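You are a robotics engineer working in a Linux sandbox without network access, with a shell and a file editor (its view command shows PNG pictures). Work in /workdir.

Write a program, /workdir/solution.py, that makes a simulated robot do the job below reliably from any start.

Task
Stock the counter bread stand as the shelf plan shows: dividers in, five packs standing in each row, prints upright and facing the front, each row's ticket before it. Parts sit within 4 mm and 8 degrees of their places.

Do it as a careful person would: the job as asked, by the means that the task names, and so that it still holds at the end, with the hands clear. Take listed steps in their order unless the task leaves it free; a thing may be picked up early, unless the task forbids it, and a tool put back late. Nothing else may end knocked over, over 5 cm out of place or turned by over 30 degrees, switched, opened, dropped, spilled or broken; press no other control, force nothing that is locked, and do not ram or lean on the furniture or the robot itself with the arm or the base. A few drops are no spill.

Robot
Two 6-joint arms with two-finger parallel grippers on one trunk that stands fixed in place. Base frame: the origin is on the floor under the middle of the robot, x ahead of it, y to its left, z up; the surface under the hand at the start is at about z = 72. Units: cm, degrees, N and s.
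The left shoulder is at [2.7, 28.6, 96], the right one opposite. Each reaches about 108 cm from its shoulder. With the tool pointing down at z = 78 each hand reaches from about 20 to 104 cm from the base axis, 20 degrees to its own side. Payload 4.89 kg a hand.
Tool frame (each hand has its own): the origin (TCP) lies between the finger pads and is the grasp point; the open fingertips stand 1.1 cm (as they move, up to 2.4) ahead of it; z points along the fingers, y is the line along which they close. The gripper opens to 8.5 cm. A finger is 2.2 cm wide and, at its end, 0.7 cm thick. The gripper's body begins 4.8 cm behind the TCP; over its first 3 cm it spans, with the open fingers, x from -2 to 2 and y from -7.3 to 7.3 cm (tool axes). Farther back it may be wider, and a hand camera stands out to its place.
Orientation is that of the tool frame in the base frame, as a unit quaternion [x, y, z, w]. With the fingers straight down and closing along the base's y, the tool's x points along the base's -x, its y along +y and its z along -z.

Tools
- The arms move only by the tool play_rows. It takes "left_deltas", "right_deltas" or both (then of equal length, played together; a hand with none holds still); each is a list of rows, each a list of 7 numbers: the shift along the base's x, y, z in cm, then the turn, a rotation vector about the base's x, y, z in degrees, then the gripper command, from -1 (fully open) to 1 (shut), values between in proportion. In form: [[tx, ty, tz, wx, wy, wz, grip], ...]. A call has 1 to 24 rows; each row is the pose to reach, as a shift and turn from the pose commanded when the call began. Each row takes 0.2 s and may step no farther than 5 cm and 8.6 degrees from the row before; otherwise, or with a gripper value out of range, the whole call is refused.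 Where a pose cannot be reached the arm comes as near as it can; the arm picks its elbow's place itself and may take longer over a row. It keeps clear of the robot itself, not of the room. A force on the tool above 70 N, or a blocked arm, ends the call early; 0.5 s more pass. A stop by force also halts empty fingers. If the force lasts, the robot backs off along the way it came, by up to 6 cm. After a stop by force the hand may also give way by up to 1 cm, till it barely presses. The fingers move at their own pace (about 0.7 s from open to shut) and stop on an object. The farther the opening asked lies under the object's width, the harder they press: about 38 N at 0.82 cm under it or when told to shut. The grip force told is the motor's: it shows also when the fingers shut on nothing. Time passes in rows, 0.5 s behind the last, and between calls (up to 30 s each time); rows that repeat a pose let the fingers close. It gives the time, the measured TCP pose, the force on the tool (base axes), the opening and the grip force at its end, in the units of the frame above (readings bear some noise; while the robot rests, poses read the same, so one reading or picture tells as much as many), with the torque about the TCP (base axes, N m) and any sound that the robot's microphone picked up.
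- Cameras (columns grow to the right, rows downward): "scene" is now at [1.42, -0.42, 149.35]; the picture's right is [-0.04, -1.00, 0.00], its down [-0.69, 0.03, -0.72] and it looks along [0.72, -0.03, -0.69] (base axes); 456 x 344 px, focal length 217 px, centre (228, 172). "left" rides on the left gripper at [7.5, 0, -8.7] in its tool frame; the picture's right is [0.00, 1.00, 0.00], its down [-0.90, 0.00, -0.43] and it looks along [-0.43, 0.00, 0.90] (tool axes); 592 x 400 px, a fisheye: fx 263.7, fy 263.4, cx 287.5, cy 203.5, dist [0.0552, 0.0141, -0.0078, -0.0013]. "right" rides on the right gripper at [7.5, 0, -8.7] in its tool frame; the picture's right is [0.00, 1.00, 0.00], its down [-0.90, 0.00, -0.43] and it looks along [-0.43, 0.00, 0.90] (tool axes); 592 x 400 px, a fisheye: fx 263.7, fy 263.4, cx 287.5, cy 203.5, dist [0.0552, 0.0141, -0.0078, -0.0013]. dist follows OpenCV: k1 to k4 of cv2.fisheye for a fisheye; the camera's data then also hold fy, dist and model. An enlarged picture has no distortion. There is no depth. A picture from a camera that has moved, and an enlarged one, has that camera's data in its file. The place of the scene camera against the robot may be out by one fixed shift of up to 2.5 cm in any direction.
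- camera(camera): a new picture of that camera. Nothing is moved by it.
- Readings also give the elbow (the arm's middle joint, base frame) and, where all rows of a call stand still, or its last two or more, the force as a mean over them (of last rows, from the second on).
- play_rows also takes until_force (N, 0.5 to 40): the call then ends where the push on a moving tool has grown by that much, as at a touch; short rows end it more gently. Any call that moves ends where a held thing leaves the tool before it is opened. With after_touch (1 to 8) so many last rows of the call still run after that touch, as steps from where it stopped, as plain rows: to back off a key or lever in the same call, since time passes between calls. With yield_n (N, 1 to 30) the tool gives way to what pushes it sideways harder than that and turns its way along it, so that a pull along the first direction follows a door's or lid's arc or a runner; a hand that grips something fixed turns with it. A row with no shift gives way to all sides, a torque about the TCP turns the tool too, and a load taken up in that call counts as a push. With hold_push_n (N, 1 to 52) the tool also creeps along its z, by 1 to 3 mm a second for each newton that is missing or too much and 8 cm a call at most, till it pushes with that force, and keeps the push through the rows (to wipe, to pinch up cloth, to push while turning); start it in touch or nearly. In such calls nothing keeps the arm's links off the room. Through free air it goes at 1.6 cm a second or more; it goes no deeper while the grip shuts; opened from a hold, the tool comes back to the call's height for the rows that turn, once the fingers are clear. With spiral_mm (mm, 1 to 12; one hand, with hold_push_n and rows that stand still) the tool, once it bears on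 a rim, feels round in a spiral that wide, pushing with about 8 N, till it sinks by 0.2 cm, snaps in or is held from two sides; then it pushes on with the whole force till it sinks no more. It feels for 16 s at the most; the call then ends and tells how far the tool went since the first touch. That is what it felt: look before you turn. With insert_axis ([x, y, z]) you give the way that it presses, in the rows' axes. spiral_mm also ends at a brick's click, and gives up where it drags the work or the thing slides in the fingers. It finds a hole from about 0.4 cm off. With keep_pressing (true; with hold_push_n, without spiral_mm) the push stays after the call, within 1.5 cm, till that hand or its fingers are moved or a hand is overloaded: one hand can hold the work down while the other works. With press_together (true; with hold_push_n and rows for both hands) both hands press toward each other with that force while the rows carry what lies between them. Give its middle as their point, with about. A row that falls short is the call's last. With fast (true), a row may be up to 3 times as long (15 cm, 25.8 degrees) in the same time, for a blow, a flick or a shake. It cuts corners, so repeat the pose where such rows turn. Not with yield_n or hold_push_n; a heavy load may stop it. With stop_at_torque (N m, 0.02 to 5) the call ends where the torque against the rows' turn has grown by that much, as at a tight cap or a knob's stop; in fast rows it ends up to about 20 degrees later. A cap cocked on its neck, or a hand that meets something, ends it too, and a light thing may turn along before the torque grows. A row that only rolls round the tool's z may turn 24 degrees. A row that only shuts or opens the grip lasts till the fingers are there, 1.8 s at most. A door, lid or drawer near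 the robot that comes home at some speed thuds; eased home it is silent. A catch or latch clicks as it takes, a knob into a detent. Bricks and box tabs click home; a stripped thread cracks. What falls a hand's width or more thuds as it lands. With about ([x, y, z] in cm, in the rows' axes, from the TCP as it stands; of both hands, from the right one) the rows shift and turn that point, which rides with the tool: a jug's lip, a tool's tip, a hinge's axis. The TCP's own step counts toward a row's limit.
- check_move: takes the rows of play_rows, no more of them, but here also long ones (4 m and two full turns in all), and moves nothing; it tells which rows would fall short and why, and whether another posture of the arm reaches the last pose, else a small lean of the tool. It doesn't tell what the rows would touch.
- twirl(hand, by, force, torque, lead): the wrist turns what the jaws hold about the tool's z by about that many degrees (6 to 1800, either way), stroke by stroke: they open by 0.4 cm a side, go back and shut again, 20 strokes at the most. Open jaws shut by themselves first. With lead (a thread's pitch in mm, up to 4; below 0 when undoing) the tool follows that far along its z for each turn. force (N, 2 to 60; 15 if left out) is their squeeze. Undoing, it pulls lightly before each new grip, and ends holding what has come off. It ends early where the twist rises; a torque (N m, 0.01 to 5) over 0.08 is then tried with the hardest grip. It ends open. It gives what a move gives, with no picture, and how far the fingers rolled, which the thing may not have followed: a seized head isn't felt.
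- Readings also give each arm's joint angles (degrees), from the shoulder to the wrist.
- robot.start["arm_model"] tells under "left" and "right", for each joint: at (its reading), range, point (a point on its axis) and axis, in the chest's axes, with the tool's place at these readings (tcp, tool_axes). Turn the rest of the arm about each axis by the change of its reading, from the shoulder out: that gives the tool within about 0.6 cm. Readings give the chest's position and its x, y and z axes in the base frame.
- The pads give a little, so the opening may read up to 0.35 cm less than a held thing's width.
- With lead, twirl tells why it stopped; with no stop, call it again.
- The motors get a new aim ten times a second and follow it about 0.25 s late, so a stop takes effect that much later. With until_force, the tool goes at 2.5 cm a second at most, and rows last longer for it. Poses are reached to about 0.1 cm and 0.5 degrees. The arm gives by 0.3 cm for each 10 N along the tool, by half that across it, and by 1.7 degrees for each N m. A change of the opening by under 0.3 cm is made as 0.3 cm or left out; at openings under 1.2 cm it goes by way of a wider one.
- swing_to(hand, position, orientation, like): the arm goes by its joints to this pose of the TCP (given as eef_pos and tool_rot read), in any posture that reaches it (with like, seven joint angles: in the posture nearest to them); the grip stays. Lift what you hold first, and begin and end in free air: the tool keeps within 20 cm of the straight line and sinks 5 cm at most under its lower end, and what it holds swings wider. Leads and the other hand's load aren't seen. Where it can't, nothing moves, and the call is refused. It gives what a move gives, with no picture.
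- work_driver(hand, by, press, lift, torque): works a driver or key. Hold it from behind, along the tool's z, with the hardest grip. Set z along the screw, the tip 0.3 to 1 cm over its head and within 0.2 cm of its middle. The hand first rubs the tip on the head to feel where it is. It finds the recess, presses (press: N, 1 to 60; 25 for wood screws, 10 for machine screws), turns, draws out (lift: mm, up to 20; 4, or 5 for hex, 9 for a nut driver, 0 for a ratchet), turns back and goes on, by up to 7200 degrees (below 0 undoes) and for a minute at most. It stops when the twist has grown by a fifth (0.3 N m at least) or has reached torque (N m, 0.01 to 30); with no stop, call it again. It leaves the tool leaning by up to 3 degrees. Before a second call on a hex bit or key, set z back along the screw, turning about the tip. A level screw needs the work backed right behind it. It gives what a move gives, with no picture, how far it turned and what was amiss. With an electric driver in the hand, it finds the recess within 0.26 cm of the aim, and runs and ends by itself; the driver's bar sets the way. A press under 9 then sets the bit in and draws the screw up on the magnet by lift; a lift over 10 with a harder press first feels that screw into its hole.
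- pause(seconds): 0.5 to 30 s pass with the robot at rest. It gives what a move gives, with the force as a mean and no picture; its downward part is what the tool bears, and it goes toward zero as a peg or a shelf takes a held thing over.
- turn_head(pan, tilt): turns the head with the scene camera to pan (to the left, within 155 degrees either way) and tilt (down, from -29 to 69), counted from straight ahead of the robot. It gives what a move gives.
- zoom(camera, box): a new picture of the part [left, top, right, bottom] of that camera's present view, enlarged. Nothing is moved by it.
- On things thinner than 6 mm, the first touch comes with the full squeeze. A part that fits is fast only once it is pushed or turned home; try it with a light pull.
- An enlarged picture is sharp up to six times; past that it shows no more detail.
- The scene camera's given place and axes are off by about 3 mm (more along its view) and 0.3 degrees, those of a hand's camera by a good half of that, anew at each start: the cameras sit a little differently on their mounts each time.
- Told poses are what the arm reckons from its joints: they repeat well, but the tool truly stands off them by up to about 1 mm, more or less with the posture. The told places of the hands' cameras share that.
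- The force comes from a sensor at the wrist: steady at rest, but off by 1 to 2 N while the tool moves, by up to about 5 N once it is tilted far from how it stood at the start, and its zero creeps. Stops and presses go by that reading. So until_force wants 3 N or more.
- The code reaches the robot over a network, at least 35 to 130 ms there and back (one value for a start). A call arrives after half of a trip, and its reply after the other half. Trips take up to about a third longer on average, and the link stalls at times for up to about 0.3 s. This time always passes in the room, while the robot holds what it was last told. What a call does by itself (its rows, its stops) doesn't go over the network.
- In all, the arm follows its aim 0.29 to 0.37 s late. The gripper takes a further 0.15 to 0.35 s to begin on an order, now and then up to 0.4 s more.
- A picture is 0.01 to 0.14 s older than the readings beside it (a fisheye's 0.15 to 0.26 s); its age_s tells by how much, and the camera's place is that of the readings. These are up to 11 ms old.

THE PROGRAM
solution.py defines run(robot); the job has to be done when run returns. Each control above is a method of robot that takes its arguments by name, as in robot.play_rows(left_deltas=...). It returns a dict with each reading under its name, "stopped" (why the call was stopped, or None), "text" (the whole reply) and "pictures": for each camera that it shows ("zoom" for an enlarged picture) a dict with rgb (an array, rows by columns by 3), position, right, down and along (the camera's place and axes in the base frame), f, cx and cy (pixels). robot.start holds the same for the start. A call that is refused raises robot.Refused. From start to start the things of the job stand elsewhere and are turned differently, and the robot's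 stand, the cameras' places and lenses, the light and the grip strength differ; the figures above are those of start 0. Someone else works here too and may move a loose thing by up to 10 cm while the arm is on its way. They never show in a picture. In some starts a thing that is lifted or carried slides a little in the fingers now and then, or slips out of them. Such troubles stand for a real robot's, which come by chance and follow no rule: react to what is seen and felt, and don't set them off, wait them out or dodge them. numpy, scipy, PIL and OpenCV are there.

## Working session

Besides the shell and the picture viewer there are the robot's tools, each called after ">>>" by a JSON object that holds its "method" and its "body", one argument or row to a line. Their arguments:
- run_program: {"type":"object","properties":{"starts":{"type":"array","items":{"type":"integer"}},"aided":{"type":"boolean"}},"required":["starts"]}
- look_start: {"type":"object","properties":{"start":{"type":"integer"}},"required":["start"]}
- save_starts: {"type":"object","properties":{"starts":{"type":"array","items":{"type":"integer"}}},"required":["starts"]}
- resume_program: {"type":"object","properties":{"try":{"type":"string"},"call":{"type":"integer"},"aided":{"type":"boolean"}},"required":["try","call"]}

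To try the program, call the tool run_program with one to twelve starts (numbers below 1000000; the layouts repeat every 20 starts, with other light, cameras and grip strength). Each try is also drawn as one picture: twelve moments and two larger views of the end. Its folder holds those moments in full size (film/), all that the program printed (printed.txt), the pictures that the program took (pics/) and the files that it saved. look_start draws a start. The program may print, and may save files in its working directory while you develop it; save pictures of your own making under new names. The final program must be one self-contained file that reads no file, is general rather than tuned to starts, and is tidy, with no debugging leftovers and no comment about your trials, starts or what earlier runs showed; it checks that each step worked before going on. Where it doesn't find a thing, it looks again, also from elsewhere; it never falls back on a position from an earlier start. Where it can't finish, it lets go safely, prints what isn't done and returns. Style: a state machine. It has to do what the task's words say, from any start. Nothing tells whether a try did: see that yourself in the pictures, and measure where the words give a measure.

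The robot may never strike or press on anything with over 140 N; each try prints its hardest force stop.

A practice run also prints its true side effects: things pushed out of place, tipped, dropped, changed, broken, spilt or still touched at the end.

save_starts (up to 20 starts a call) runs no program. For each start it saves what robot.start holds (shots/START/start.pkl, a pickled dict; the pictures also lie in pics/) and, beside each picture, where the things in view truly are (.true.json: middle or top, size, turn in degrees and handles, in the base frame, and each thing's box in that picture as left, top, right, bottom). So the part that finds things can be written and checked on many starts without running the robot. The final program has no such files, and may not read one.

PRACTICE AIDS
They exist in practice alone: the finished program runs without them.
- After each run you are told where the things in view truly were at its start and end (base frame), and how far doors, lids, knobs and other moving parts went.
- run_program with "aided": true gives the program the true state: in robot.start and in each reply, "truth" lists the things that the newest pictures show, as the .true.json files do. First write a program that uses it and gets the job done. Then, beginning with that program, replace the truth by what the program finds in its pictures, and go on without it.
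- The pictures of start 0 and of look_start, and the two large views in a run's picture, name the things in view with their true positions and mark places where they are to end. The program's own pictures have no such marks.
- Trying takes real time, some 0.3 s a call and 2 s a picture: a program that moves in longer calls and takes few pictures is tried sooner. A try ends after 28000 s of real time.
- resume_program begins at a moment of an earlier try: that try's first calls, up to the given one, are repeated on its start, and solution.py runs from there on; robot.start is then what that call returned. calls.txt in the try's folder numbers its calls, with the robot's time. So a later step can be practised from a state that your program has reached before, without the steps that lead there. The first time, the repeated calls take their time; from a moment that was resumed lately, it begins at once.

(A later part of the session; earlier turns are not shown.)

```bash
cd /workdir/dev; sed -n 400,790p src/g_job.py
```

```text
            if abs(y + 25 * camera[1, 2]) < 18 and self.hand.arm.spare(pose) > 0.5 and self.hand.passes(pose):
                return pose
        return over

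    def crosswise(self, place):
        """The tool's pose that has the held part at a place, turned a quarter one way or the other."""
        tools = [place @ turn(z=yaw) @ inverse(self.held) for yaw in (-90, 90)]
        return max(tools, key=lambda tool: min(self.hand.arm.spare(tool), 3) - apart(self.hand.pose, tool)[1] / 180)

    def height_over(self, offset):
        return (self.hand.pose - self.tool_for(offset))[2, 3]

    # -- states

    def prepare(self):
        for hand in self.hands:
            self.cameras[hand].calibrate()
            hand.park()
        return self.survey

    def survey(self):
        """Finds the stand where it was, with the scene camera or with a hand's, and measures it from close by."""
        counter, overview = self.counter, self.look_over_counter()
        sightings = map(counter.stand_sightings, itertools.chain([overview], self.views_of(SWEEP[:5], 45)))
        former = [] if counter.stand is None else [counter.stand]
        for rough in itertools.chain(former, itertools.chain.from_iterable(sightings)):
            for view in self.views_of([rough[:3, 3]], 36):
                slid = slide(STAND, view, rough, 14).pose
                nearer = fit([STAND], [view], slid, [2, 2, 0.1, 0, 0, 3], reaches=FAR).pose
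                if any(self.measure_stand(view, guess=guess) > 0.6 for guess in (*former, nearer)):
                    self.scene.calibrate(overview, counter.stand)
                    return self.choose if counter.order else self.read_plan
        raise GiveUp("the stand is not to be found")

    def read_plan(self):
        counter = self.counter
        views = itertools.chain([self.overview], self.views_of([spot + (10, 0, 8) for spot in SWEEP[5:]], 45, 60))
        if not any(map(counter.read_plan, views)):
            raise GiveUp("the shelf plan is not to be found")
        for hand in self.hands:
            hand.tall_things = counter.plan_boxes()
        self.todo = counter.tasks()
        self.begin_task()
        return self.true_up

    def true_up(self):
        for hand in sorted(self.hands, key=lambda hand: hand is not self.hand):
            self.cameras[self.use(hand)].true_up(self.counter.stand)
        return self.choose

    def choose(self):
        if not self.todo:
            return self.inspect
        if self.held is not None:
            return self.carry
        return self.approach if self.loose[self.part] else self.find

    def find(self):
        """Has a hand look where the part was last, where the scene camera gives a clue, and at last all over."""
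        again, self.crowd = self.visits[self.find] > 1, None
        if again:
            self.look_over_counter()
        self.overview.screens = self.counter.plan_boxes() + self.counter.part_boxes(0.5)
        spots = self.last_seen + self.left_behind[self.part][:2] + self.part.clues(self.overview)
        for group in (spots, SWEEP) if again else (spots,):
            for view in self.views_of(group, 27, self.part.glance):
                self.loose[self.part] = self.loose_parts(view)
                if self.loose[self.part]:
                    return self.approach
            if again and self.traced(group):
                return self.judge
        if again:
            raise GiveUp(f"a {self.part.name} is not to be found")
        return self.find

    def approach(self):
        """Picks a hand and a grip, and hovers over the part.

        One that has fallen into a tight spot is dragged out; one that can't be had waits till its fellows are gone."""
        poses, failures = self.loose[self.part], sum(self.failures.values())
        self.leg = self.planner().first_leg(poses[0], self.crowd, self.failures)
        fallen = self.crowd is not None and self.leg.grip not in self.part.grips
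        tight = fallen and self.visits[self.drag] < failures + 3 * (self.leg.cost == np.inf or self.leg.touches > 4)
        waits = isinstance(self.part, Divider) if tight else self.leg.cost == np.inf or failures > 2
        if waits and len(poses) > 1 and not self.counter.in_stand(poses[0]):
            self.left_behind[self.part].insert(0, poses.pop(0)[:3, 3])
            self.failures.clear()
            self.crowd = None
            return self.approach
        if tight:
            return self.drag
        if self.leg.cost == np.inf:
            raise GiveUp(f"no hand can bring the {self.part.name} to its place")
        note("leg", self.leg.hand.side, (self.part.grips + self.part.edge_grips).index(self.leg.grip), self.leg.cost, self.leg.aside, self.leg.touches, len(poses))
        hover = raised(self.part.as_gripped(poses[0]) @ self.leg.grip.pose, 8)
        if self.use(self.leg.hand).travel(hover, self.leg.grip.ajar):
            self.failures[self.leg.grip] += 1
            return self.approach
        return self.aim if self.crowd is None else self.grasp

    def drag(self):
        """Rests the shut fingers lightly on a fallen part, and draws it along."""
        hand, tool, way = self.planner().way_out(self.loose[self.part][0], self.crowd, self.dragged_to)
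        if hand is None or self.use(hand).travel(raised(tool, 10), 0.0):
            return self.approach
        self.last_seen = [(way @ self.loose[self.part].pop(0))[:3, 3]]
        self.dragged_to += self.last_seen
        hand.go(raised(tool, 4.5), 1.5)
        hand.feel(raised(tool, -1), 0.1)
        note("drag", self.leg.cost, self.leg.touches, way[:2, 3], (hand.pose - tool)[2, 3])
        hand.play([hand.pose] * 4 + hand.line(hand.pose, way @ hand.pose, 0.2), hold_push_n=3)
        note("dragged", hand.force, (hand.pose - tool)[:3, 3])
        hand.go(raised(hand.pose, 8), 1.5)
        return self.trace

    def aim(self):
        """Looks again, and goes on only if the part is right under the fingers."""
        (source, *others), view = self.loose[self.part], self.look()
        if self.counter.in_stand(source):
            found = fit(self.part.shapes, [view], source, self.part.play_in_seat)
            seen = [found.pose, *others] if found.share > 0.4 else []
        else:
            seen = self.loose_parts(view, source)
        self.loose[self.part], self.last_seen = seen, [source[:3, 3]]
        if not seen:
            return self.trace
        note("part", self.part.name, 1, seen[0])
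        return self.grasp if near(levelled(seen[0]), levelled(source), 1.5, 6) else self.approach

    def grasp(self):
        source = self.loose[self.part].pop(0)
        self.last_seen = [source[:3, 3]]
        if not self.seize(self.leg, self.part.as_gripped(source)):
            return self.trace
        self.taken_at = self.hand.pose
        return self.carry

    def carry(self):
        hand, leg = self.use(self.leg.hand), self.leg
        hand.go(shift(z=3) @ hand.pose, 1)
        goal, height = (leg.seat @ inverse(self.held), MEETING_Z) if leg.in_the_air else (self.lookout(), TRAVEL_Z)
        stopped = self.holding() and hand.travel(goal, height=height)
        if not self.holding():
            return self.lost
        if stopped:
            return self.carry
        return self.check_offer if leg.in_the_air else self.align

    def check_offer(self):
        """The other hand looks at the print on what is held out; if that is askew, it is held out anew."""
        giver, part, seen = self.leg, self.part, self.leg.seat
        self.hand = next(hand for hand in self.hands if hand is not giver.hand)
        patience = self.visits[self.check_offer]
        if not isinstance(part, Divider):
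            views, found = self.look_round(seen[:3, 3], part.stray_glances[0])
            if found.share > max(part.least_evidence, 14) and apart(found.pose, seen)[0] < 8:
                seen = found.pose
            seen = part.right_way_up(seen, views) if views else seen
        if self.holding() and not near(seen, giver.seat, 0.6 + patience / 5, 10 + 5 * patience):
            held = inverse(giver.hand.pose) @ seen
            leg = self.planner().offer(giver.hand, dataclasses.replace(giver.grip, pose=inverse(held)))
            if leg.cost < np.inf:
                self.leg, self.held = leg, held
                return self.carry
        return self.take_over if self.holding() else self.lost

    def take_over(self):
        giver, planner = self.leg, self.planner()
        taker = planner.take_over(giver, planner.grips_beside(giver.grip))
        if taker.hand.travel(raised(giver.seat @ taker.grip.pose, 8), taker.grip.ajar):
            return self.check_offer
        if not self.seize(taker, giver.seat):
            return self.check_offer
        giver.hand.grip(giver.grip.ajar)
        giver.hand.go(giver.hand.pose @ shift(z=-10), 1)
        giver.hand.park()
        return self.carry

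    def align(self):
        """Measures the stand, and the part in the fingers, in one picture."""
        view, tool = self.look(WIDEST if isinstance(self.part, Divider) else WIDE), self.hand.pose
        if self.measure_stand(view, [self.part.box(tool @ self.held, 0.4)]) < 0.45 and not self.visits[self.survey]:
            return self.survey
        found = self.part.fit_in_hand(view, tool @ self.held)
        note("part", self.part.name, found.share, found.pose)
        if found.share > 0.3:
            self.held = inverse(tool) @ found.pose
        return self.revise if self.skew(self.leg.grip) > 10 else self.enter

    def revise(self):
        """A part that has rolled in the fingers goes the way that suits this grip, or else the floor levels it."""
        planner, seat = self.planner(), self.leg.seat
        leg = planner.joined({(self.hand, grip): self.skew(grip) / 3 for grip in self.part.grips}, planner.legs)
        self.leg = leg if leg.cost < 20 else self.leg
        note("revised", leg.cost, self.skew(self.leg.grip), self.leg.seat[:3, 3])
        if self.skew(self.leg.grip) > 10:
            self.held = inverse(self.leg.grip.pose)
        return self.enter if near(self.leg.seat, seat, 0.1, 1) else self.carry

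    def enter(self):
        """Brings the part to just over its seat."""
        hand, part = self.hand, self.part
        self.probe = part.probes[self.visits[self.back_out] % len(part.probes)]
        entry = self.tool_for(part.entry)
        if hand.follow([(shift(z=max(self.height_over(part.entry), 0)) @ entry, 2), (entry, 1.5)]):
            return self.back_out
        return self.perch if isinstance(part, Divider) else self.insert

    def perch(self):
        """Stands a divider in its slots with its nose on the front wall, and grips it anew in case it has slid.

        If the slots then press it sideways, the hand is off their middle."""
        hand, grip, perch = self.hand, self.leg.grip, self.part.perch
        hand.go(self.tool_for(shift(z=1) @ perch), 0.4, until_force=5)
        short = hand.feel(self.tool_for(shift(z=-0.7) @ perch), 0.15)
        note("sag", self.height_over(perch), hand.force)
        if not 0 < short < 2.2:
            return self.back_out
        hand.grip(grip.ajar)
        self.held = inverse(grip.pose) @ twist(untwist(grip.pose @ self.held) * [0, 1, 0, 1, 0, 1])
        hand.go(self.tool_for(perch), 0.4, until_force=5)
        unloaded = hand.force
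        hand.close(grip)
        self.probe = shift(y=GIVE * (hand.force - unloaded) @ self.counter.stand[:3, 1]) @ self.probe
        note("sides", self.probe[1, 3], 0)
        return self.feel_wall

    def feel_wall(self):
        """Lifts the divider a little and backs it up to the stand's back wall, till it gets no farther."""
        start, wall, beyond = (self.tool_for(nose_down(5, x, 5.0)) for x in (-0.7, 0, 1.3))
        if self.hand.go(start, 0.7):
            return self.back_out
        if self.hand.feel(beyond, 0.06) > 1.3:
            self.hand.feel(beyond, 0.06)
        felt = (self.hand.pose - wall)[:3, 3] @ self.counter.stand[:3, 0]
        note("wall", felt, self.hand.force)
        self.probe = shift(x=felt - 0.04) @ self.probe
        return self.insert if self.holding() else self.lost

    def insert(self):
        part = self.part
        self.hand.follow([(self.tool_for(pose), step) for pose, step in part.way_down], until_force=part.push)
        note("in", (self.hand.pose - self.tool_for(np.eye(4)))[:3, 3], self.hand.force)
        height = self.height_over(np.eye(4))
        if self.holding() and height < 0.6 + part.leeway * min(self.visits[self.back_out], 2):
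            return self.release
        return self.feel_slot if self.holding() and height < 1.6 and isinstance(part, Ticket) else self.back_out

    def feel_slot(self):
        """A ticket that stands on its holder's rim feels round for the slot."""
        self.hand.play([self.hand.pose] * 2, hold_push_n=6, spiral_mm=4, insert_axis=[0, 0, -1])
        off = (self.hand.pose - self.tool_for(np.eye(4)))[:3, 3] @ self.counter.stand[:3, :3]
        note("in", off, self.hand.force)
        self.probe = shift(*off[:2]) @ self.probe
        return self.release if self.holding() and off[2] < 0.45 else self.back_out

    def back_out(self):
        """The part has caught on something: it is lifted, and brought up again."""
        if not self.holding():
            return self.lost
        self.hand.go(shift(z=max(1 - self.height_over(self.part.entry), 0)) @ self.hand.pose, 1)
        return self.show if isinstance(self.part, Divider) else self.carry

    def show(self):
        """Turns a divider's face to the scene camera, with the dark stand behind it, to see how it is held."""
        hand, grip, part = self.hand, self.leg.grip, self.part
        hand.travel(self.crosswise(shift(*self.counter.stand[:3, 3]) @ shift(x=-13, z=17)))
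        meant = hand.pose @ inverse(grip.pose)
        view = self.scene.look(filled(*part.box(meant, 4)), hand_boxes(hand.pose, hand.opening))
        slip = part.slip(view, meant)
        note("shown", 0, slip)
        self.held = inverse(grip.pose) @ shift(*slip[:3])
        return self.level if abs(slip[4]) > 5 and self.visits[self.level] < 4 and self.holding() else self.carry

    def level(self):
        """Rights a tipped divider in the fingers by pressing its low end on the floor of the free rows."""
        tool = self.crosswise(self.counter.stand @ shift(-4, SLOT_Y[1], 4.4))
        if not self.hand.travel(shift(z=8) @ tool):
            self.hand.go(tool, 0.35, until_force=12)
        return self.show

    def release(self):
        hand, part = self.hand, self.part
        upright, self.held = self.tool_for(np.eye(4)), None
        hand.grip(self.leg.grip.width + part.let_go)
        hand.follow([(shift(z=lift) @ upright, step) for lift, step in ((1.7, 0.35), (3.8, 0.7), (9, 2))])
        return self.verify

    def verify(self):
        """Looks at what was set down; at a ticket from the front, to see that it is level and the right way up."""
        part, stand = self.part, self.counter.stand
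        place = part.as_set_down(self.leg.seat)
        spots = [apply(stand, place[:3, 3])] if isinstance(part, Ticket) else []
        view = next(self.views_of(spots, 27, part.glance, heading(stand)), None)
        if not self.measure_part(place, view):
            return self.trace
        if view and part.lacks_lettering(self.seen, view):
            self.seen, self.crowd = self.seen @ turn(x=180), self.crowd_round(self.seen, [view])
        return self.judge

    def judge(self):
        """A part that is not in its seat is taken up again; a pack in its seat has to lean like its fellows."""
        if not self.part.is_in(self.counter.stand @ self.task.seat, self.seen):
            self.loose[self.part].insert(0, self.seen)
            return self.approach
        if isinstance(self.part, Pack) and not 9 < roll_and_lean(self.seen)[1] < 21.5 and self.visits[self.lean] < 3:
            return self.lean
        return self.tick_off

    def lean(self):
        """With the shut fingers, tips an upright pack back, or pushes in the foot of one that slouches."""
        hand, grip, stand = self.use(self.leg.hand), self.leg.grip, self.counter.stand
        middle = shift(*self.seen[:3, 3]) @ turn(z=heading(stand))

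        def at(x, z):
            return middle @ shift(x, 0, z) @ grip.pose

        if roll_and_lean(self.seen)[1] < 15:
            height, end = 1.5, 0.3 * self.visits[self.lean] - 1.75
        else:
            height, end = -0.5, (inverse(middle) @ stand @ self.task.seat)[0, 3] - 2.6
        hand.travel(at(-3.2, 8), 0.0)
        hand.go(at(-3.2, 3.5), 1)
        hand.follow([(at(-3.2, height), 0.5), (at(end, height), 0.25)], until_force=4)
        hand.follow([(at(end - 0.4, height + 0.5), 0.5), (at(end + 1.4, 9), 2)])
        hand.grip(grip.ajar)
        return self.judge if self.measure_part(self.task.seat) else self.trace

    def tick_off(self):
        done = self.todo.pop(0)
        self.counter.placed.append(done)
        self.begin_task()
        return self.choose if self.todo and isinstance(self.part, type(done.part)) else self.inspect

    def lost(self):
        """The part has left the fingers."""
        self.held, self.last_seen = None, [np.append(self.leg.hand.pose[:2, 3], TABLE_Z + 3)]
        self.left_behind[self.part] += self.last_seen
        self.use(self.leg.hand)
        return self.trace

    def trace(self):
        """Looks for the part in any posture near where it was last."""
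        return self.judge if self.traced(self.last_seen) else self.find

    def give_up(self):
        """Puts back what is held, and goes on without this kind of part if the rest can do without it."""
        if self.held is not None:
            hand = self.use(self.leg.hand)
            hand.travel(shift(z=8) @ self.taken_at)
            hand.go(self.taken_at, 0.4, until_force=4)
            hand.grip(self.leg.grip.ajar)
            self.held = None
        dropped = [task for task in self.todo if task.part is self.part or isinstance(self.part, Divider)]
        self.undone += dropped
        self.todo = self.todo[len(dropped):]
        self.begin_task()
        return self.choose

    def inspect(self):
        """Looks over the packs. One that was disturbed after it had been placed is seen to again if it can be had."""
        counter = self.counter
        packs = [task for task in counter.placed if isinstance(task.part, Pack)]
        spots = [apply(counter.stand, (-3, y, 5)) for y in SLOT_Y if packs]
        views = list(self.views_of(spots, 27, 25, heading(counter.stand)))
        if views:
            self.measure_stand(views[-1])
            self.disturbed = [task for task in packs if counter.disturbed(task, views)]
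            note("disturbed", [(task.part.name, task.seat[0, 3]) for task in self.disturbed])
        task = next(filter(counter.is_foremost, self.disturbed), None)
        if task is None or not self.repairs_left:
            return self.choose if self.todo else self.finish
        counter.placed = [other for other in counter.placed if other is not task]
        self.todo, self.disturbed, self.repairs_left = [task, *self.todo], [], self.repairs_left - 1
        self.begin_task()
        return self.revisit

    def revisit(self):
        """Hovers over a part as if it had just been set down."""
        leg = self.leg = cheapest(self.planner().legs)
        if leg.cost == np.inf:
            raise GiveUp(f"no hand reaches the disturbed {self.part.name}")
        tool = self.counter.over(self.part, leg.seat, shift(z=9)) @ leg.grip.pose
        return self.revisit if self.use(leg.hand).travel(tool, leg.grip.ajar) else self.verify

    def finish(self):
        self.hand.park()


def run(robot):
    Job(robot).run()
```

```bash
cd /workdir/dev; cat src/e_parts.py; cat seq.py; cat g.py
```

```text
# ---------------------------------------------------------------- the kinds of part

@dataclasses.dataclass(frozen=True, eq=False)
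class Grip:
    """The tool's pose in the part's axes, the part's width there, and the openings before and in the hold."""

    pose: np.ndarray
    width: float
    ajar: float
    ask: float
    cost: float = 0.0
    soft: bool = False


def grip_pose(tip, width, yaw, tilt):
    """The tool coming from above with its fingertips at a point of the part, tilted in the plane of its pads."""
    return shift(*tip) @ turn(z=yaw) @ FINGERS_DOWN @ turn(y=tilt) @ shift(z=-tip_reach(width))


FINGERTIPS = [Grip(grip_pose((0, 0, 0), 0, yaw, tilt), 0.0, 0.0, 0.0) for yaw in (-90, 90) for tilt in (0, -25, 25)]


def distinct(fits, least, distance):
    """The poses of the fits that are good enough, without those that repeat a better one."""
    poses = []
    for pose, share in best_first(fits):
        if share >= least and all(apart(pose, other)[0] > distance for other in poses):
            poses.append(pose)
    return poses


class Part:
    """What the kinds of part have in common. Each kind gives:

    half: half its size; shapes: its outlines as it stands; skin: its paints on all sides;
    grips: the ways to hold it for setting it down; edge_grips: the ways to take it up when it has fallen over;
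    play_in_hand, play_in_seat: how far its pose may be off there;
    entry: its offset from the seat where it is still free; way_down: the offsets from there on, with their pace;
    push: the force that ends that way; probes: sideways shifts to try in turn if it catches;
    leeway: how much higher it may stop after each catch, which turns it in the fingers;
    let_go: by how much the fingers open from it; least_share, least_evidence: what it takes to count as seen;
    glance: how far off the vertical it is best seen as it stands; stray_glances: those to try when it has fallen."""

    symmetries = [np.eye(4)]
    glance, stray_glances, least_share, leeway = 13, [25], 0.3, 0.0

    def fit_in_hand(self, view, guess):
        return fit(self.shapes, [view], guess, self.play_in_hand, reaches=FAR, hinge=0.8)

    def box(self, pose, margin=0.0):
        return pose, -self.half - margin, self.half + margin

    def body(self, pose):
        return filled(*self.box(pose))

    def stray_grips(self, pose):
        return self.grips + self.edge_grips

    def cramped(self, pose, crowd):
        """How much of a crowd of points would be in the way of the fingers."""
        margin = 1.0 * (self.half > self.half.min())
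        return count_inside(crowd, [self.box(pose, margin), self.box(pose, 3 * margin)])

    def right_way_up(self, pose, views):
        """The pose, or else one that looks nearly the same and fits the views better."""
        return pose

    def as_gripped(self, pose):
        """The pose that the part takes when the fingers close on it; what looks nearly upright or flat is so."""
        angles = roll_and_lean(pose)
        square = 90 * np.round(angles / 90)
        roll, lean = np.where(np.abs(angles - square) < (4, 10), square, angles)
        return levelled(pose) @ turn(x=roll) @ turn(y=lean)

    def as_set_down(self, seat):
        return seat

    def is_in(self, seat, pose):
        return any(near(seat @ symmetry, pose, 0.55, 8) for symmetry in self.symmetries)


def nose_down(angle, back, up):
    """A divider tipped forward about its lower back corner, and shifted."""
    return shift(10.85 + back, 0, up - 2.5) @ turn(y=-angle) @ shift(-10.85, 0, 2.5)


class Divider(Part):
    name = "divider"
    half = np.array([10.85, 0.15, 2.5])
    shapes = [Shape("white edge", strip([(-10.8, 2.5), (10.8, 2.5)], -0.16, 0.16))]
    grips = [Grip(grip_pose((0, 0, abs(tilt) / 75 - 0.7), 0.3, yaw, tilt), 0.3, 2.5, 0.0)
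             for yaw in (0, 180) for tilt in (0, -15, -30, -45)]
    edge_grips = [Grip(turn(x=side) @ turn(z=yaw) @ grip_pose((x, 0, -0.7), 5.0, 0, 0), 5.0, 6.4, 4.45, 2 * (x > 0))
                  for side in (-90, 90) for yaw in (0, 180) for x in (-9, -7.5, -6, 9)]
    skin, least_evidence, stray_glances = BlankSkin(half), 30, [16]
    play_in_hand, play_in_seat = [0, 0.05, 0, 0, 0, 0.4], [0.2, 0.3, 0.1, 0, 0.5, 1]
    entry, push, let_go = nose_down(-5.8, -1, 9), 10, 1.2
    symmetries = [np.eye(4), turn(z=180)]
    perch = nose_down(-5.8, -1, 0)
    way_down = [(nose_down(5.5, 0, 2.9), 0.15), (nose_down(0, 0, 0.9), 0.2), (shift(z=-0.3), 0.15)]
    probes = [shift(y=y) @ turn(z=4 * y) for y in (0, 0.1, -0.1, 0.2, -0.2)]

    def slip(self, view, meant):
        """How far a view of its face shows it shifted and turned about the pads; not at all if it doesn't show."""
        guesses = [meant @ shift(z=-slid) @ turn(y=tipped) for slid in (0, 1.5) for tipped in range(-30, 31, 10)]
        fits = [fit(self.skin.shapes, [view], guess, [1.5, 0, 1.5, 0, 10, 0], reaches=FAR) for guess in guesses]
        pose = best_first([Fit(meant, 0.5), *fits])[0].pose
        return untwist(shift(z=-1.5) @ inverse(meant) @ pose @ shift(z=1.5))

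    def stray_grips(self, pose):
        """Under one that leans far over there is no room for a finger."""
        return self.edge_grips if abs(pose[2, 1]) > 0.65 else super().stray_grips(pose)

    def cramped(self, pose, crowd):
        """One free end is enough."""
        rooms = np.array([(1.5, 2.5, 4.3), (2.5, 2.5, 5.2)])
        return 4 * min(count_inside(crowd, [(pose @ shift(x), -room, room) for room in rooms]) for x in (-9, 9))

    def right_way_up(self, pose, views):
        return pose if pose[2, 2] > 0 else pose @ turn(x=180)

    def as_gripped(self, pose):
        return pose

    def clues(self, view):
        """Wood that is far from all print comes first."""
        prints = [spot for paint in (*COLOURS, "yellow") for spot in view.spots(paint, TABLE_Z + 4, 4)]
        return sorted(view.spots("wood", TABLE_Z + 2, 10),
                      key=lambda spot: -min([12, *(np.linalg.norm(spot - other) for other in prints)]))[:3]

    def sightings(self, view, expected=None):
        """Top edges that stand over a wooden rack."""
        gleam = (view.mask("white edge") > 0.5).astype(np.uint8)
        lines = cv2.HoughLinesP(gleam, 1, np.pi / 360, 50, minLineLength=60, maxLineGap=6)
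        fits = []
        for line in [] if lines is None else lines.reshape(-1, 2, 2):
            ends = view.onto(line, TABLE_Z + 5.8)
            if not (on_counter(ends).all() and view.shows(ends).any()):
                continue
            guess = frame((ends[1] - ends[0]) * np.sign(ends[1, 0] - ends[0, 0] + 1e-6), UP, ends.mean(0) - 2.5 * UP)
            along = np.arange(-16, 16, 0.25)
            beside = apply(guess, [[(x, y, -1.3) for x in along] for y in (-1.0, -0.6, 0.6, 1.0)])
            wooden = along[sample(view.mask("wood"), view.project(beside)).max(0) > 0.5]
            if len(wooden) > 24 and np.ptp(wooden) < 13:
                guess = guess @ shift(x=wooden.min() + 5)
                if not any(near(guess, found.pose, 0.6, 1) for found in fits):
                    fits.append(fit(self.shapes, [view], guess, [0.5, 1, 0, 0, 0, 4], reaches=(8, 5, 3)))
        poses = distinct([found for found in fits if self.overhangs(view, found.pose)], 0.4, 2.5)
        return sorted(poses, key=lambda pose: abs(pose[1, 3]) if expected is None else apart(pose, expected)[0])

    def overhangs(self, view, pose):
        """Whether the top edge also stands out from the bare counter, as no gap between two things does."""
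        lines = apply(pose, [[(x, y, 2.5) for x in np.arange(-10.5, 10.6, 0.25)] for y in (-0.6, 0, 0.6)])
        bare = sample(view.colour, view.project(lines)).min(axis=(0, 2)) > 0.5
        gleaming = sample(view.mask("white edge"), view.project(lines))[1] > 0.5
        return np.sum(bare & gleaming & view.shows(lines[1])) > 10


def askew(yaw, lean, up):
    """A pack turned and leant about its bottom, and lifted. Turned, it is shorter than its row is wide."""
    return shift(0, -yaw / 130, up - 3.3) @ turn(z=yaw) @ turn(y=lean) @ shift(z=3.3)


CARTON_PITCH = 5.17


class Pack(Part):
    half = np.array([1.75, 5.85, 3.3])
    grips = [Grip(grip_pose((0, 0, abs(tilt) / 70 - 0.2), 3.5, yaw, tilt), 3.48, 5.3, 3.31, cost, soft=True)
             for yaw, cost in ((-90, 0), (90, 1.5)) for tilt in (0, -9, 9, -17, 17, -24, 24, -31, 31)]
    edge_grips = [Grip(turn(y=side) @ grip_pose((0, y, -1.2), 6.9, yaw, tilt), 6.9, 8.2, 6.65, soft=True)
                  for side in (-90, 90) for y in (-1.3, 1.3) for yaw in (-90, 90) for tilt in (0, -20, 20)]
    least_share, least_evidence, leeway = 0.5, 18, 0.8
    play_in_hand, play_in_seat = [0.03, 0.06, 0.5, 0.8, 12, 0.5], [1.0, 0.4, 0.05, 1, 10, 5]
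    entry, push, let_go = askew(-20, -4, 7.2), 4, 0.55
    way_down = [(askew(-20, -4, 6.9), 0.4), (askew(-20, -7, 2.9), 0.45), (askew(0, -7, 1.2), 0.25),
                (askew(0, -7, 0.5), 0.35), (askew(0, -7, -0.2), 0.15)]
    probes = [shift(x, y) for x, y in ((0, 0), (-0.2, 0), (-0.3, -0.3), (-0.3, 0.3))]

    def __init__(self, colour):
        self.name, self.colour = f"{colour} pack", colour
        self.shapes = [Shape(colour, BAND), Shape((colour, "crust"), BAND, BUN)]
        self.skin = Skin(Shape(colour, BAND), Shape(f"{colour} seam", SEAMS), Shape("label", LABEL),
                         Shape(f"{colour} bun", uncovered(BUN, BAND + LABEL, 0.85)),
                         Shape("film", uncovered(FILM, BAND + LABEL, 0.7)))

    def fit_in_hand(self, view, guess):
        """One that has caught on something may have rolled between the pads."""
        guesses = [guess @ shift(z=0.8) @ turn(x=roll) @ shift(z=-0.8) for roll in (0, -20, 20)]
        rolled = best_first(fit(self.shapes, [view], each, [0.03, 0.3, 0.5, 6, 12, 0.5], reaches=FAR, hinge=0.8)
                            for each in guesses)[0]
        level = super().fit_in_hand(view, guess)
        return rolled if rolled.share > level.share + 0.12 else level

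    def clues(self, view):
        spots = view.spots(self.colour, TABLE_Z + 5.5, 8)
        return [np.mean([other for other in spots if np.linalg.norm(other - spot) < 16], axis=0) for spot in spots]

    def sightings(self, view, expected=None):
        """Standing packs; those with none in front of them come first."""
        def has_bun(pose):
            return view.painted("crust", apply(pose, [(-0.3, y, 1.2) for y in np.linspace(-2.5, 0.3, 8)])) > 0.5

        def found_from(guesses, radius, lean, yaw):
            return search(self.shapes, view, guesses, radius, [2, 2, 0.1, 0.5, lean, yaw], 20, has_bun)

        poses = [] if expected is None else distinct(found_from([expected], 1.5, 8, 5), 0.5, 3.0)
        if not poses:
            spots = view.spots(self.colour, TABLE_Z + 5.7, 4)
            guesses = headed_all_ways(spots, shift(0.8, -2.3, -2) @ turn(y=12), 20)
            poses = distinct(found_from(guesses, 2.5, 5, 15), 0.42, 3.0)
        column = [levelled(pose) @ shift(x=CARTON_PITCH * place) @ turn(y=lean)
                  for pose in poses[:1] for place in range(-4, 2) for lean in (15, 0, 30, -15)]
        poses = distinct(found_from(poses + column, 1.5, 8, 4), 0.5, 3.0)
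        return sorted(poses, key=lambda pose: sum((inverse(pose) @ other)[0, 3] < -1 for other in poses))

    def body(self, pose):
        points = super().body(np.eye(4))
        return apply(pose, points[np.sum(np.abs(points / self.half) ** 3, axis=1) < 1])

    def as_gripped(self, pose):
        """The fingers rock a leaning pack upright; one that has tipped far over they right only in part."""
        roll, lean = roll_and_lean(pose)
        if abs(lean) > 62:
            return super().as_gripped(pose)
        rolled = levelled(pose) @ turn(x=roll if abs(roll) > 4 else 0)
        if -12 < lean < 36:
            return rolled @ shift(x=np.interp(lean, (-12, 16, 36), (0.48, -0.63, -0.1)))
        return rolled @ turn(y=np.clip(0.75 * lean, -33, 33))

    def as_set_down(self, seat):
        """Upright on the place of its bottom, which leaves room for a finger behind it."""
        return levelled(seat) @ shift(x=-3.4 * np.sin(np.radians(roll_and_lean(seat)[1])))

    def is_in(self, seat, pose):
        """Whether it stands on its place, however it leans."""
        foot = untwist(inverse(self.as_set_down(seat)) @ self.as_set_down(pose))
        return bool(np.all(np.abs([*foot[:3], *roll_and_lean(pose), foot[5]]) < (1.1, 0.9, 0.6, 8, 38, 9)))


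class Ticket(Part):
    half = np.array([0.2, 2.8, 2.2])
    grips = ([Grip(grip_pose((0, 0, 0.3), 0.4, yaw, tilt), 0.4, 1.8, 0.0)
              for yaw in (-90, 90) for tilt in (0, -15, 15, -30, 30, 45)]
             + [Grip(grip_pose((0, 0, 1.0), 0, 0, tilt) @ shift(z=1.8), 5.6, 6.6, 5.3, 4)
                for tilt in (-15, -25, -35, -45)])
    edge_grips = ([Grip(turn(y=side * slant) @ grip_pose((0, 0, -0.7), 5.6, yaw, 0), 5.6, 6.8, 5.3)
                   for side in (-1, 1) for slant in (75, 90, 120) for yaw in (0, 180)]
                  + [Grip(turn(y=side) @ grip_pose((0, y, -0.7), 4.4, yaw, 0), 4.4, 5.6, 4.1, 3)
                     for side in (-90, 90) for y in (-2.1, 0, 2.1) for yaw in (-90, 90)]
                  + [Grip(turn(x=side * slant) @ grip_pose((0, 0, 1.65), 0.4, yaw, 0), 0.4, 1.8, 0.0)
                     for side in (-1, 1) for slant in (90, 135) for yaw in (-90, 90)])
    least_evidence = 7
    play_in_hand, play_in_seat = [0.05, 0.25, 1, 1, 1, 1], [0.2, 0.4, 0.4, 6, 5, 1.5]
    entry, push, let_go = shift(z=2.8), 6, 0.9
    way_down = [(shift(z=2.0), 0.2), (shift(z=-0.4), 0.15)]
    probes = [shift(x, y) for x, y in ((0, 0), (0, 0.2), (0, -0.2), (0.17, 0), (-0.17, 0))]
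    glance, stray_glances = 38, [38, 13]

    def __init__(self, colour):
        self.name, self.colour = f"{colour} ticket", colour
        self.shapes = [Shape((colour, "yellow"), cuboid((-0.2, -2.8, -1.1), self.half), points=4),
                       Shape("yellow", plate(-2.58, 2.58, -1.1, 1.0, -0.2))]
        across = np.linspace(-2.8, 2.8, 9)
        edges = [cuboid((-0.2, y, z), (0.2, y + 1.4, z + 0.01)) for y in across[:-1:2] for z in (-2.2, 2.2)]
        self.skin = Skin(Shape(colour, *edges, tiles(across, np.linspace(-2.2, 2.2, 7), 0.2),
                               tiles(across, (1.05, 1.6, 2.2), -0.2), tiles(across, (-2.2, -1.6, -1.05), -0.2)),
                         Shape("yellow", tiles(0.92 * across, np.linspace(-1.05, 1.05, 4), -0.2)))

    def fit_in_hand(self, view, guess):
        """In the hand no holder hides its foot."""
        whole = Shape((self.colour, "yellow"), cuboid(-self.half, self.half), points=4)
        return fit([whole], [view], guess, self.play_in_hand, reaches=FAR, hinge=1.2)

    def paleness(self, pose, view):
        """How pale the strip over the price is in the middle, where the lettering belongs, and at its ends."""
        pose = fit(self.shapes[1:], [view], pose, [0.3, 0.3, 0.3, 0, 0, 0], reaches=(6, 3)).pose
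        points = [[(-0.2, y, z) for z in (1.4, 1.6, 1.8)] for y in (*np.linspace(-1.2, 1.2, 13), -2.3, -2, 2, 2.3)]
        colour = sample(view.colour, view.project(apply(pose, points)))
        return [np.median(part) for part in np.split(colour.min(2) / (colour.max(2) + 1), [13])]

    def right_way_up(self, pose, views):
        view = min(views, key=lambda view: view.directions_from(pose[None])[0, 0])
        return max((pose, pose @ turn(x=180)), key=lambda way: self.paleness(way, view)[0])

    def lacks_lettering(self, pose, view):
        middle, ends = self.paleness(pose, view)
        return view.directions_from(pose[None])[0, 0] < -0.4 and middle < ends + 0.05

    def clues(self, view):
        spots = [spot for paint in ("yellow", self.colour) for spot in view.spots(paint, TABLE_Z + 3, 10)]
        return [pose[:3, 3] for pose in self.sightings(view)] + spots

    def sightings(self, view, expected=None):
        """The ticket with its price in view, or from any side if it is where it was expected."""
        def along(pose, x, z):
            return apply(pose, [(x, y, z) for y in np.linspace(-2.3, 2.3, 12)])

        guesses = [] if expected is None else [expected @ turn(z=yaw) for yaw in (0, -12, 12)]
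        fits = search(self.shapes, view, guesses, 1.5, [0.5, 0.5, 0.05, 0, 1.5, 4])
        if not distinct(fits, 0.5, 0):
            guesses = headed_all_ways(view.spots("yellow", TABLE_Z + 3, 4), np.eye(4), 15)
            guesses = [guess for guess in guesses if apply(inverse(guess), view.eye)[0] < -2]
            fits = [found for found in search(self.shapes, view, guesses, 2.5, [2, 2, 0.05, 0, 1, 10], tries=24)
                    if view.painted("yellow", along(found.pose, -0.2, 0.3)) > 0.3]
        fits = [found for found in fits if view.painted(self.colour, along(found.pose, -0.1, 2.1)) > 0.2]
        return distinct(fits, 0.5, 4.0)[:1]


# seq.py RUN from to [size]: the program's own pictures in that range of numbers
import cv2,numpy as np,glob,sys,json
d='/workdir/runs/'+sys.argv[1];lo,hi=map(int,sys.argv[2:4]);S=int(sys.argv[4]) if len(sys.argv)>4 else 330
calls=[l.split() for l in open(d+'/calls.txt') if l.split()[-1]=='zoom']
ims=[]
for f,c in zip(sorted(glob.glob(d+'/pics/*_zoom.png'),key=lambda f:int(f.split('/')[-1].split('_')[0])),calls):
    n=int(f.split('/')[-1].split('_')[0])
    if lo<=n<=hi:
        im=cv2.resize(cv2.imread(f),(S,S),interpolation=cv2.INTER_AREA);cv2.putText(im,f'{n} call {c[0]}',(4,18),0,.6,(0,255,255),2);ims.append(im)
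        print(n,c[:2],np.round(json.load(open(f.replace('png','json')))['position'],1))
C=1320//S;ims+=[0*ims[0]]*(-len(ims)%C)
cv2.imwrite('/tmp/m.png',np.vstack([np.hstack(ims[i:i+C]) for i in range(0,len(ims),C)]))
exec(open('/workdir/dev/h.py').read())
for d in sorted(glob.glob(f'/workdir/runs/{sys.argv[1]}_start*')):
    R=Run(os.path.basename(d));st=None;o=[];last=None
    for e in R.ev:
        if e[0]=='call' and 'left_opening' in e[3]: last=e[3]
        if e[0]=='state':
            if (e[1],st) in (('carry','grasp'),('align','carry')):
                s=min(('left','right'),key=lambda s:last[s+'_opening']);o.append((s[0] if e[1]=='carry' else '>')+'%.2f/%.1f'%(last[s+'_opening'],last[s+'_grasp_force']))
            st=e[1]
    print(d[-7:],' '.join(o).replace(' >','>'))
```

```bash
cd /workdir/dev; python seq.py 055_start3 335 352; ls ../runs/047_start96; sed -n 60,80p ../runs/047_start96/calls.txt | cut -c1-250
```

```text
338 ['291', '680.7'] [83.4  0.2 93.9]
344 ['297', '692.5'] [83.6  0.5 93.9]
347 ['300', '702.7'] [ 81.5 -19.   95.5]
calls.txt
film
film.png
pics
printed.txt
solution.py
60 118.5 s zoom
61 120.3 s play_rows
62 125.7 s play_rows
63 128.0 s play_rows
64 129.5 s play_rows
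65 131.4 s play_rows
66 135.7 s play_rows
67 135.7 s zoom
68 137.9 s play_rows
69 143.0 s play_rows
70 145.5 s play_rows
71 146.7 s play_rows
72 148.0 s play_rows
73 149.2 s play_rows
74 150.5 s play_rows
75 152.6 s play_rows
76 156.6 s play_rows
77 157.8 s play_rows
78 163.3 s play_rows
79 165.4 s play_rows
80 167.1 s play_rows
```

```bash
cd /workdir/dev; cat z_log.py; cat h.py; ls -d ../runs/*/log.pkl | sed 's/.*runs\///; s/_start.*//' | uniq -c
```

```text
# ======== DEV LOGGER
import pickle,time,traceback
_EV=[];_OUT=[None];_J=[None];_TR=[None]
np.set_printoptions(suppress=True,precision=2,linewidth=200)
_N={'divider':'divider','green pack':'soft roll pack','blue pack':'milk roll pack','pink pack':'bean roll pack','green ticket':'soft roll ticket','blue ticket':'milk roll ticket','pink ticket':'bean roll ticket'}
def _truth(name):
    o=[]
    for t in _TR[0] or []:
        if name in t['name']:
            P=shift(*t['centre'])@turn(z=t['yaw']+90)
            if 'stand' in t['name']: P[2,3]=72
            o.append((P,t))
    return o
def _w(*a):
    if _OUT[0] is None: _OUT[0]=open('res.txt','w')
    print(*[round(float(x),2) if isinstance(x,(float,np.floating)) else x for x in a],file=_OUT[0],flush=True)
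def note(tag,*a):
    _EV.append(('note',tag,a))
    if tag=='stand':
        T=_truth('stand');P=a[1];_w('   stand',a[0],untwist(inverse(T[0][0])@P)[[0,1,2,5]] if T else (P[:3,3],round(heading(P),1)))
    elif tag=='part':
        P=a[2];T=sorted(_truth(_N[a[0]]),key=lambda t:apart(t[0],P)[0]);S=_J[0].counter.stand;r=untwist(inverse(levelled(P))@P)[3:5]
        e=''
        if T and apart(T[0][0],P)[0]<3: e='err %s dyaw %.1f truetilt %s'%(levelled(P)[:3,:3].T@(P-T[0][0])[:3,3],(heading(P)-heading(T[0][0])+90)%180-90,T[0][1]['tilt'])
        _w('   part',a[0],float(a[1]),'at',(inverse(S)@P)[:3,3],'roll,lean',r.round(1),'yaw %.1f'%heading(inverse(S)@P),e)
    elif tag=='shown': _w('  ',tag,*a[:2])
    elif tag in('in','sag'): _w('  ',tag,*a,_near())
    else: _w('  ',tag,*a)
def _near():
    J=_J[0];T=sorted(_truth(_N[J.part.name]),key=lambda t:apart(t[0],J.hand.pose)[0]);S=_truth('stand')
    if not T or not S: return ''
    S=shift(*S[0][0][:3,3])@turn(z=heading(J.counter.stand));P,t=T[0]
    return 'TRUE %s y%d t%d h%s'%((inverse(S)@P)[:3,3],heading(inverse(S)@P),t['tilt'],t['foot_top_z'])
class _Proxy:
    def __init__(s,r): s.r=r;s.start=r.start;s.Refused=r.Refused;s.n=0;_TR[0]=r.start.get('truth')
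    def __getattr__(s,name):
        def f(**k):
            r=getattr(s.r,name)(**k);s.n+=1
            if r.get('truth'): _TR[0]=r['truth']
            _EV.append(('call',s.n,name,{a:b for a,b in r.items() if a not in('pictures','text')},[a for a in k]))
            if r.get('stopped'): _w('   STOP call',s.n,r['stopped'][:60],*[(r[h+'_eef_pos'],r[h+'_wrist_force']) for h in('left','right') if h+'_deltas' in k],_near() if 'left the tool' in r['stopped'] else '')
            if 'thud' in r['text']: _w('   THUD call',s.n)
            return r
        return f
_vi=View.__init__
def _view(s,picture,white,correction,screens=()):
    _vi(s,picture,white,correction,screens)
    if not np.isscalar(white):
        _EV.append(('view',dict(picture,rgb=cv2.imencode('.jpg',picture['rgb'][:,:,::-1],[1,96,cv2.IMWRITE_JPEG_SAMPLING_FACTOR,cv2.IMWRITE_JPEG_SAMPLING_FACTOR_444])[1]),white,correction,list(screens),_TR[0],_J[0].hand.pose,_J[0].counter.stand,_J[0].state))
        _w('   view',sum(e[0]=='view' for e in _EV)-1)
def run(robot):
    View.__init__=_view
    p=_Proxy(robot);job=_J[0]=Job(p);t0=time.time();job.state=''
    import inspect
    src=inspect.getsource(Job) if False else None
    names=[n for n in vars(Job) if not n.startswith('_')];names=names[names.index('prepare'):]
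    def wrap(n,f):
        def g(*a):
            job.state=n
            _w(n,job.part.name if job.todo else '',len(job.counter.placed),'call',p.n,'t',job.link.readings.get('time_s'),*a);_EV.append(('state',n));return f(*a)
        g.__name__=n;return g
    for n in names: setattr(job,n,wrap(n,getattr(job,n)))
    try: job.run()
    except Exception: _w(traceback.format_exc());print('CRASH')
    finally:
        try:
            if job.counter.stand is not None:
                v=job.scene.look(apply(job.counter.stand,[(x,y,z) for x in(-15,14) for y in(-20,20) for z in(0,10)]))
                cv2.imwrite('end.png',np.clip(v.colour[:,:,::-1]*200,0,255).astype(np.uint8))
                if _TR[0]:
                    S=_truth('stand')[0][0]
                    for n in _N.values(): _w('END',n,*['(%.1f %.1f %.1f y%d t%d)'%(*(inverse(S)@P)[:3,3],heading(inverse(S)@P),t['tilt']) for P,t in _truth(n)])
        except Exception: _w(traceback.format_exc())
        _w('real',time.time()-t0);pickle.dump(_EV,open('log.pkl','wb'))
# dev harness
import pickle,glob,time,sys,os
for _f in sorted(glob.glob('/workdir/dev/src/*.py')): exec(compile(open(_f).read(),_f,'exec'))
note=lambda *a:None
np.set_printoptions(suppress=True,linewidth=220,precision=2)
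ST=(1,3,4,8,10,11)
def wp(picture):
    pixels = cv2.GaussianBlur(picture["rgb"], (0, 0), 2).reshape(-1, 3)
    low, high = np.percentile(pixels.min(1), [75, 95])
    return np.median(pixels[(pixels.min(1) >= low) & (pixels.min(1) <= high)], axis=0)
def load(s): return pickle.load(open(f'/workdir/runs/009_start{s}/log.pkl','rb'))
def truth(p,name):
    o=[]
    for t in p['truth']:
        if name in t['name']:
            P=shift(*t['centre'])@turn(z=t['yaw']+90)
            if 'stand' in t['name']: P[2,3]=72
            if 'pack' in t['name']: P=P@turn(y=90-t['tilt'])
            o.append(P)
    return o
def overlay(view,items,scale=1,screens=(),reach=3):
    im=np.clip(view.colour*200,0,255).astype(np.uint8)[:,:,::-1].copy()
    im=cv2.resize(im,None,fx=scale,fy=scale,interpolation=cv2.INTER_CUBIC)
    Q=lambda q:tuple(np.round(16*((q+.5)*scale-.5)).astype(int).tolist())
    for shape,pose in items:
        a,b=shape.contour(apply(inverse(pose),view.eye))
        for u,v in zip(view.project(apply(pose,a)),view.project(apply(pose,b))): cv2.line(im,Q(u),Q(v),(0,0,255),1,cv2.LINE_AA,4)
        for e in Outline(shape,pose,view,reach,screens).edges: cv2.circle(im,Q(e),14,(0,255,255),-1,cv2.LINE_AA,4)
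    return im
def mont(ims,cols,out='/tmp/m.png'):
    h=max(i.shape[0] for i in ims);w=max(i.shape[1] for i in ims);rows=(len(ims)+cols-1)//cols
    M=np.zeros((rows*h,cols*w,3),np.uint8)
    for k,i in enumerate(ims):
        if i.ndim==2: i=np.dstack([np.clip(i*255,0,255).astype(np.uint8)]*3)
        M[k//cols*h:k//cols*h+i.shape[0],k%cols*w:k%cols*w+i.shape[1]]=i
    cv2.imwrite(out,M)
def err(P,T): return untwist(inverse(levelled(T))@P@inverse(T)@levelled(T))
def old(run):
    L=pickle.load(open(f'/workdir/runs/{run}/log.pkl','rb'))
    for p in L:
        if 'tcp' in p:
            T=shift(*p['tcp']);T[:3,:3]=Rotation.from_quat(p['q']).as_matrix();p['tool']=T
    return L
def resid(v,items,k=10,screens=(),reach=5):
    im=overlay(v,[])
    for sh,P in items:
        o=Outline(sh,P,v,reach,screens)
        for e,n,r in zip(o.edges,o.normals,o.misses(P)): cv2.line(im,tuple(e.round().astype(int).tolist()),tuple((e-k*r*n).round().astype(int).tolist()),(0,0,255) if r<0 else (0,255,0))
    return im
PADSCR=[(turn(z=a),(-3,4.85,-2.3),(3,9,0.85)) for a in (0,180)]
def padcal(L,idx,side):
    w=wp(L[idx[1]]);comp=dict(L[idx[0]]);comp['rgb']=np.max([L[i]['rgb'] for i in idx],0)
    v=View(comp,w,np.eye(4));m=twist(np.mean([untwist(inverse(L[i]['hands'][side][0])@View(L[i],w,np.eye(4)).pose) for i in idx],0));v.pose=m
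    v.screens=[(turn(z=a),(-3,4.85,-5),(3,9,0.85)) for a in (0,180)]+[(np.eye(4),(-1.3,-9,-2.7),(0,9,-2.3))]
    f=fit([OPEN_PADS],[v],np.eye(4),[.2,.2,.2,.2,.2,.2],reaches=(16,8,5,3))
    return w,inverse(m)@inverse(f.pose)@m
def calviews(s):
    L=load(s);C={'left':padcal(L,(6,7,8),'left'),'right':padcal(L,(12,13,14),'right'),'scene':(wp(L[4]),np.eye(4))}
    for p in L: p['view']=View(p,*C[p['cam']],gripper_boxes(*p['hands'][p['cam']]) if p['cam']!='scene' else ())
    return L
def modelfit(build,x0,sig,obs,rounds=4,reaches=(8,5,3)):
    """obs: (view, guess, spread, screens)"""
    x=np.array(x0,float);n=len(x)
    for rd in range(rounds):
        sh=build(x);D=[build(x+0.01*e) for e in np.eye(n)]
        A=np.diag(1/np.array(sig)**2);b=(x-x0)/np.array(sig)**2;out=[];rms=[]
        for v,G,sp,scr in obs:
            f=fit(sh,[v],G,sp,scr,reaches);out.append(f);J=[];R=[];piv=levelled(G);rest=inverse(piv)@G;off=untwist(inverse(piv)@f.pose@inverse(rest))
            for k,s in enumerate(sh):
                o=Outline(s,f.pose,v,4,scr)
                if not len(o.points): continue
                d=s.ends-s.starts;t=np.clip(((o.points[:,None]-s.starts)*d).sum(2)/((d*d).sum(1)+1e-12),0,1)
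                e=np.linalg.norm(s.starts+t[...,None]*d-o.points[:,None],axis=2).argmin(1);t=t[np.arange(len(e)),e][:,None]
                r=o.misses(f.pose);cols=[(o.misses(piv@twist(off+0.01*a)@rest)-r)/.01 for a in np.eye(6)]
                for dd in D:
                    o.points=dd[k].starts[e]*(1-t)+dd[k].ends[e]*t;cols.append((o.misses(f.pose)-r)/.01)
                J.append(np.column_stack(cols));R.append(r)
            if not J: continue
            J=np.vstack(J);R=np.concatenate(R);W=J.T/(1+R**2)/4;H=W@J;g=W@R;sp=np.maximum(sp,1e-3)
            H[:6,:6]+=np.diag(sp**-2.);g[:6]+=off/sp**2;K=H[6:,:6]@np.linalg.inv(H[:6,:6])
            A+=H[6:,6:]-K@H[:6,6:];b+=g[6:]-K@g[:6];rms.append(np.median(abs(R)))
        x-=np.linalg.solve(A,b);print(rd,x,'med',np.mean(rms).round(2),'share',np.mean([f.share for f in out]).round(2))
    print('sd',np.sqrt(np.diag(np.linalg.inv(A))))
    return x,out
def scenecal(L):
    T=truth(L[6],'stand')[0];S=fit([STAND,SLOTS],[L[i]['view'] for i in (6,7,8,12,13,14)],T,[.5,.5,0,0,0,1]).pose
    V=[L[i]['view'] for i in range(1,6)]
    f=fit([STAND],V,slide(STAND,V[0],S,4).pose,[1.5,1.5,1.5,0,0,.3],reaches=(16,10,5,3))
    for i in range(6): L[i]['view'].pose=S@inverse(f.pose)@L[i]['view'].pose
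    return S,f
def mosaic(L):
    ref=L[4]['view'];v=View(L[4],np.ones(3),np.eye(4));v.pose=ref.pose;v.centre=ref.centre+[450,220];v.size=np.array([1400,620])
    g=np.stack(np.meshgrid(np.arange(1400),np.arange(620)),-1);v.colour=np.zeros((620,1400,3),np.float32)
    for i in (0,1,2,5,3,4):
        u=L[i]['view'];q=(g-v.centre)/v.focal*u.focal+u.centre;ok=np.all((q>1)&(q<u.size-2),-1);v.colour[ok]=sample(u.colour,q)[ok]
    return v
class Run:
    def __init__(s,name):
        s.ev=pickle.load(open(glob.glob(f'/workdir/runs/{name}/log.pkl')[0],'rb'));s.v=[e for e in s.ev if e[0]=='view'];s.calls={e[1]:e[3] for e in s.ev if e[0]=='call'}
    def view(s,i):
        _,p,w,c,scr,tr,tool,stand,state=s.v[i];p=dict(p,rgb=cv2.imdecode(p['rgb'],1)[:,:,::-1])
        v=View(p,w,c,scr);v.truth={'truth':tr};v.tool=tool;v.stand=stand;v.state=state;return v
    def notes(s,i):
        k=[j for j,e in enumerate(s.ev) if e is s.v[i]][0];o=[]
        for e in s.ev[k+1:]:
            if e[0]=='view': break
            if e[0]=='note': o.append(e[1:])
        return o
NAMES={'green':'soft roll pack','blue':'milk roll pack','pink':'bean roll pack'}
def packviews():
    "(tag, view, colour, true loose packs)"
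    for r in ('015_start12','015_start1','015_start8','013_start7'):
        R=Run(r);first=None;done=collections.Counter()
        for i,e in enumerate(R.v):
            n=[x[1] for k in (i,i+1) if k<len(R.v) for x in R.notes(k) if x[0]=='part']
            if e[8] in('find','approach') and e[1]['f']<500 and (n and 'pack' in n[0][0] or r=='015_start1' and 90<i<97):
                v=R.view(i);c=n[0][0].split()[0] if n else 'blue';T=[t for t in truth(v.truth,NAMES[c]) if t[2,3]<76.5]
                if n and n[0][2][2,3]>76.5: continue
                if c=='pink':
                    if T: first=T[0]
                    if first is None: continue
                    T=[shift(*(5.17*k*levelled(first)[:3,0]))@first for k in range(5)];k=min(range(5),key=lambda k:apart(T[k],n[0][2])[0]);T=T[k:]
                if T: yield (r,i,e[8]),v,c,T
      1 004
      1 005
      1 006
      1 007
      6 009
      2 011
      2 012
      4 013
      4 015
      1 017
      1 018
     12 020
      8 021
      1 022
      1 023
      1 024
     10 025
      8 026
      4 027
      4 028
      3 029
     12 030
      3 031
      4 032
     12 033
      6 034
      3 035
     12 036
      6 037
      5 038
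     12 039
      6 040
      5 041
      5 042
      1 048
      1 049
      1 050
     12 054
      8 055
```

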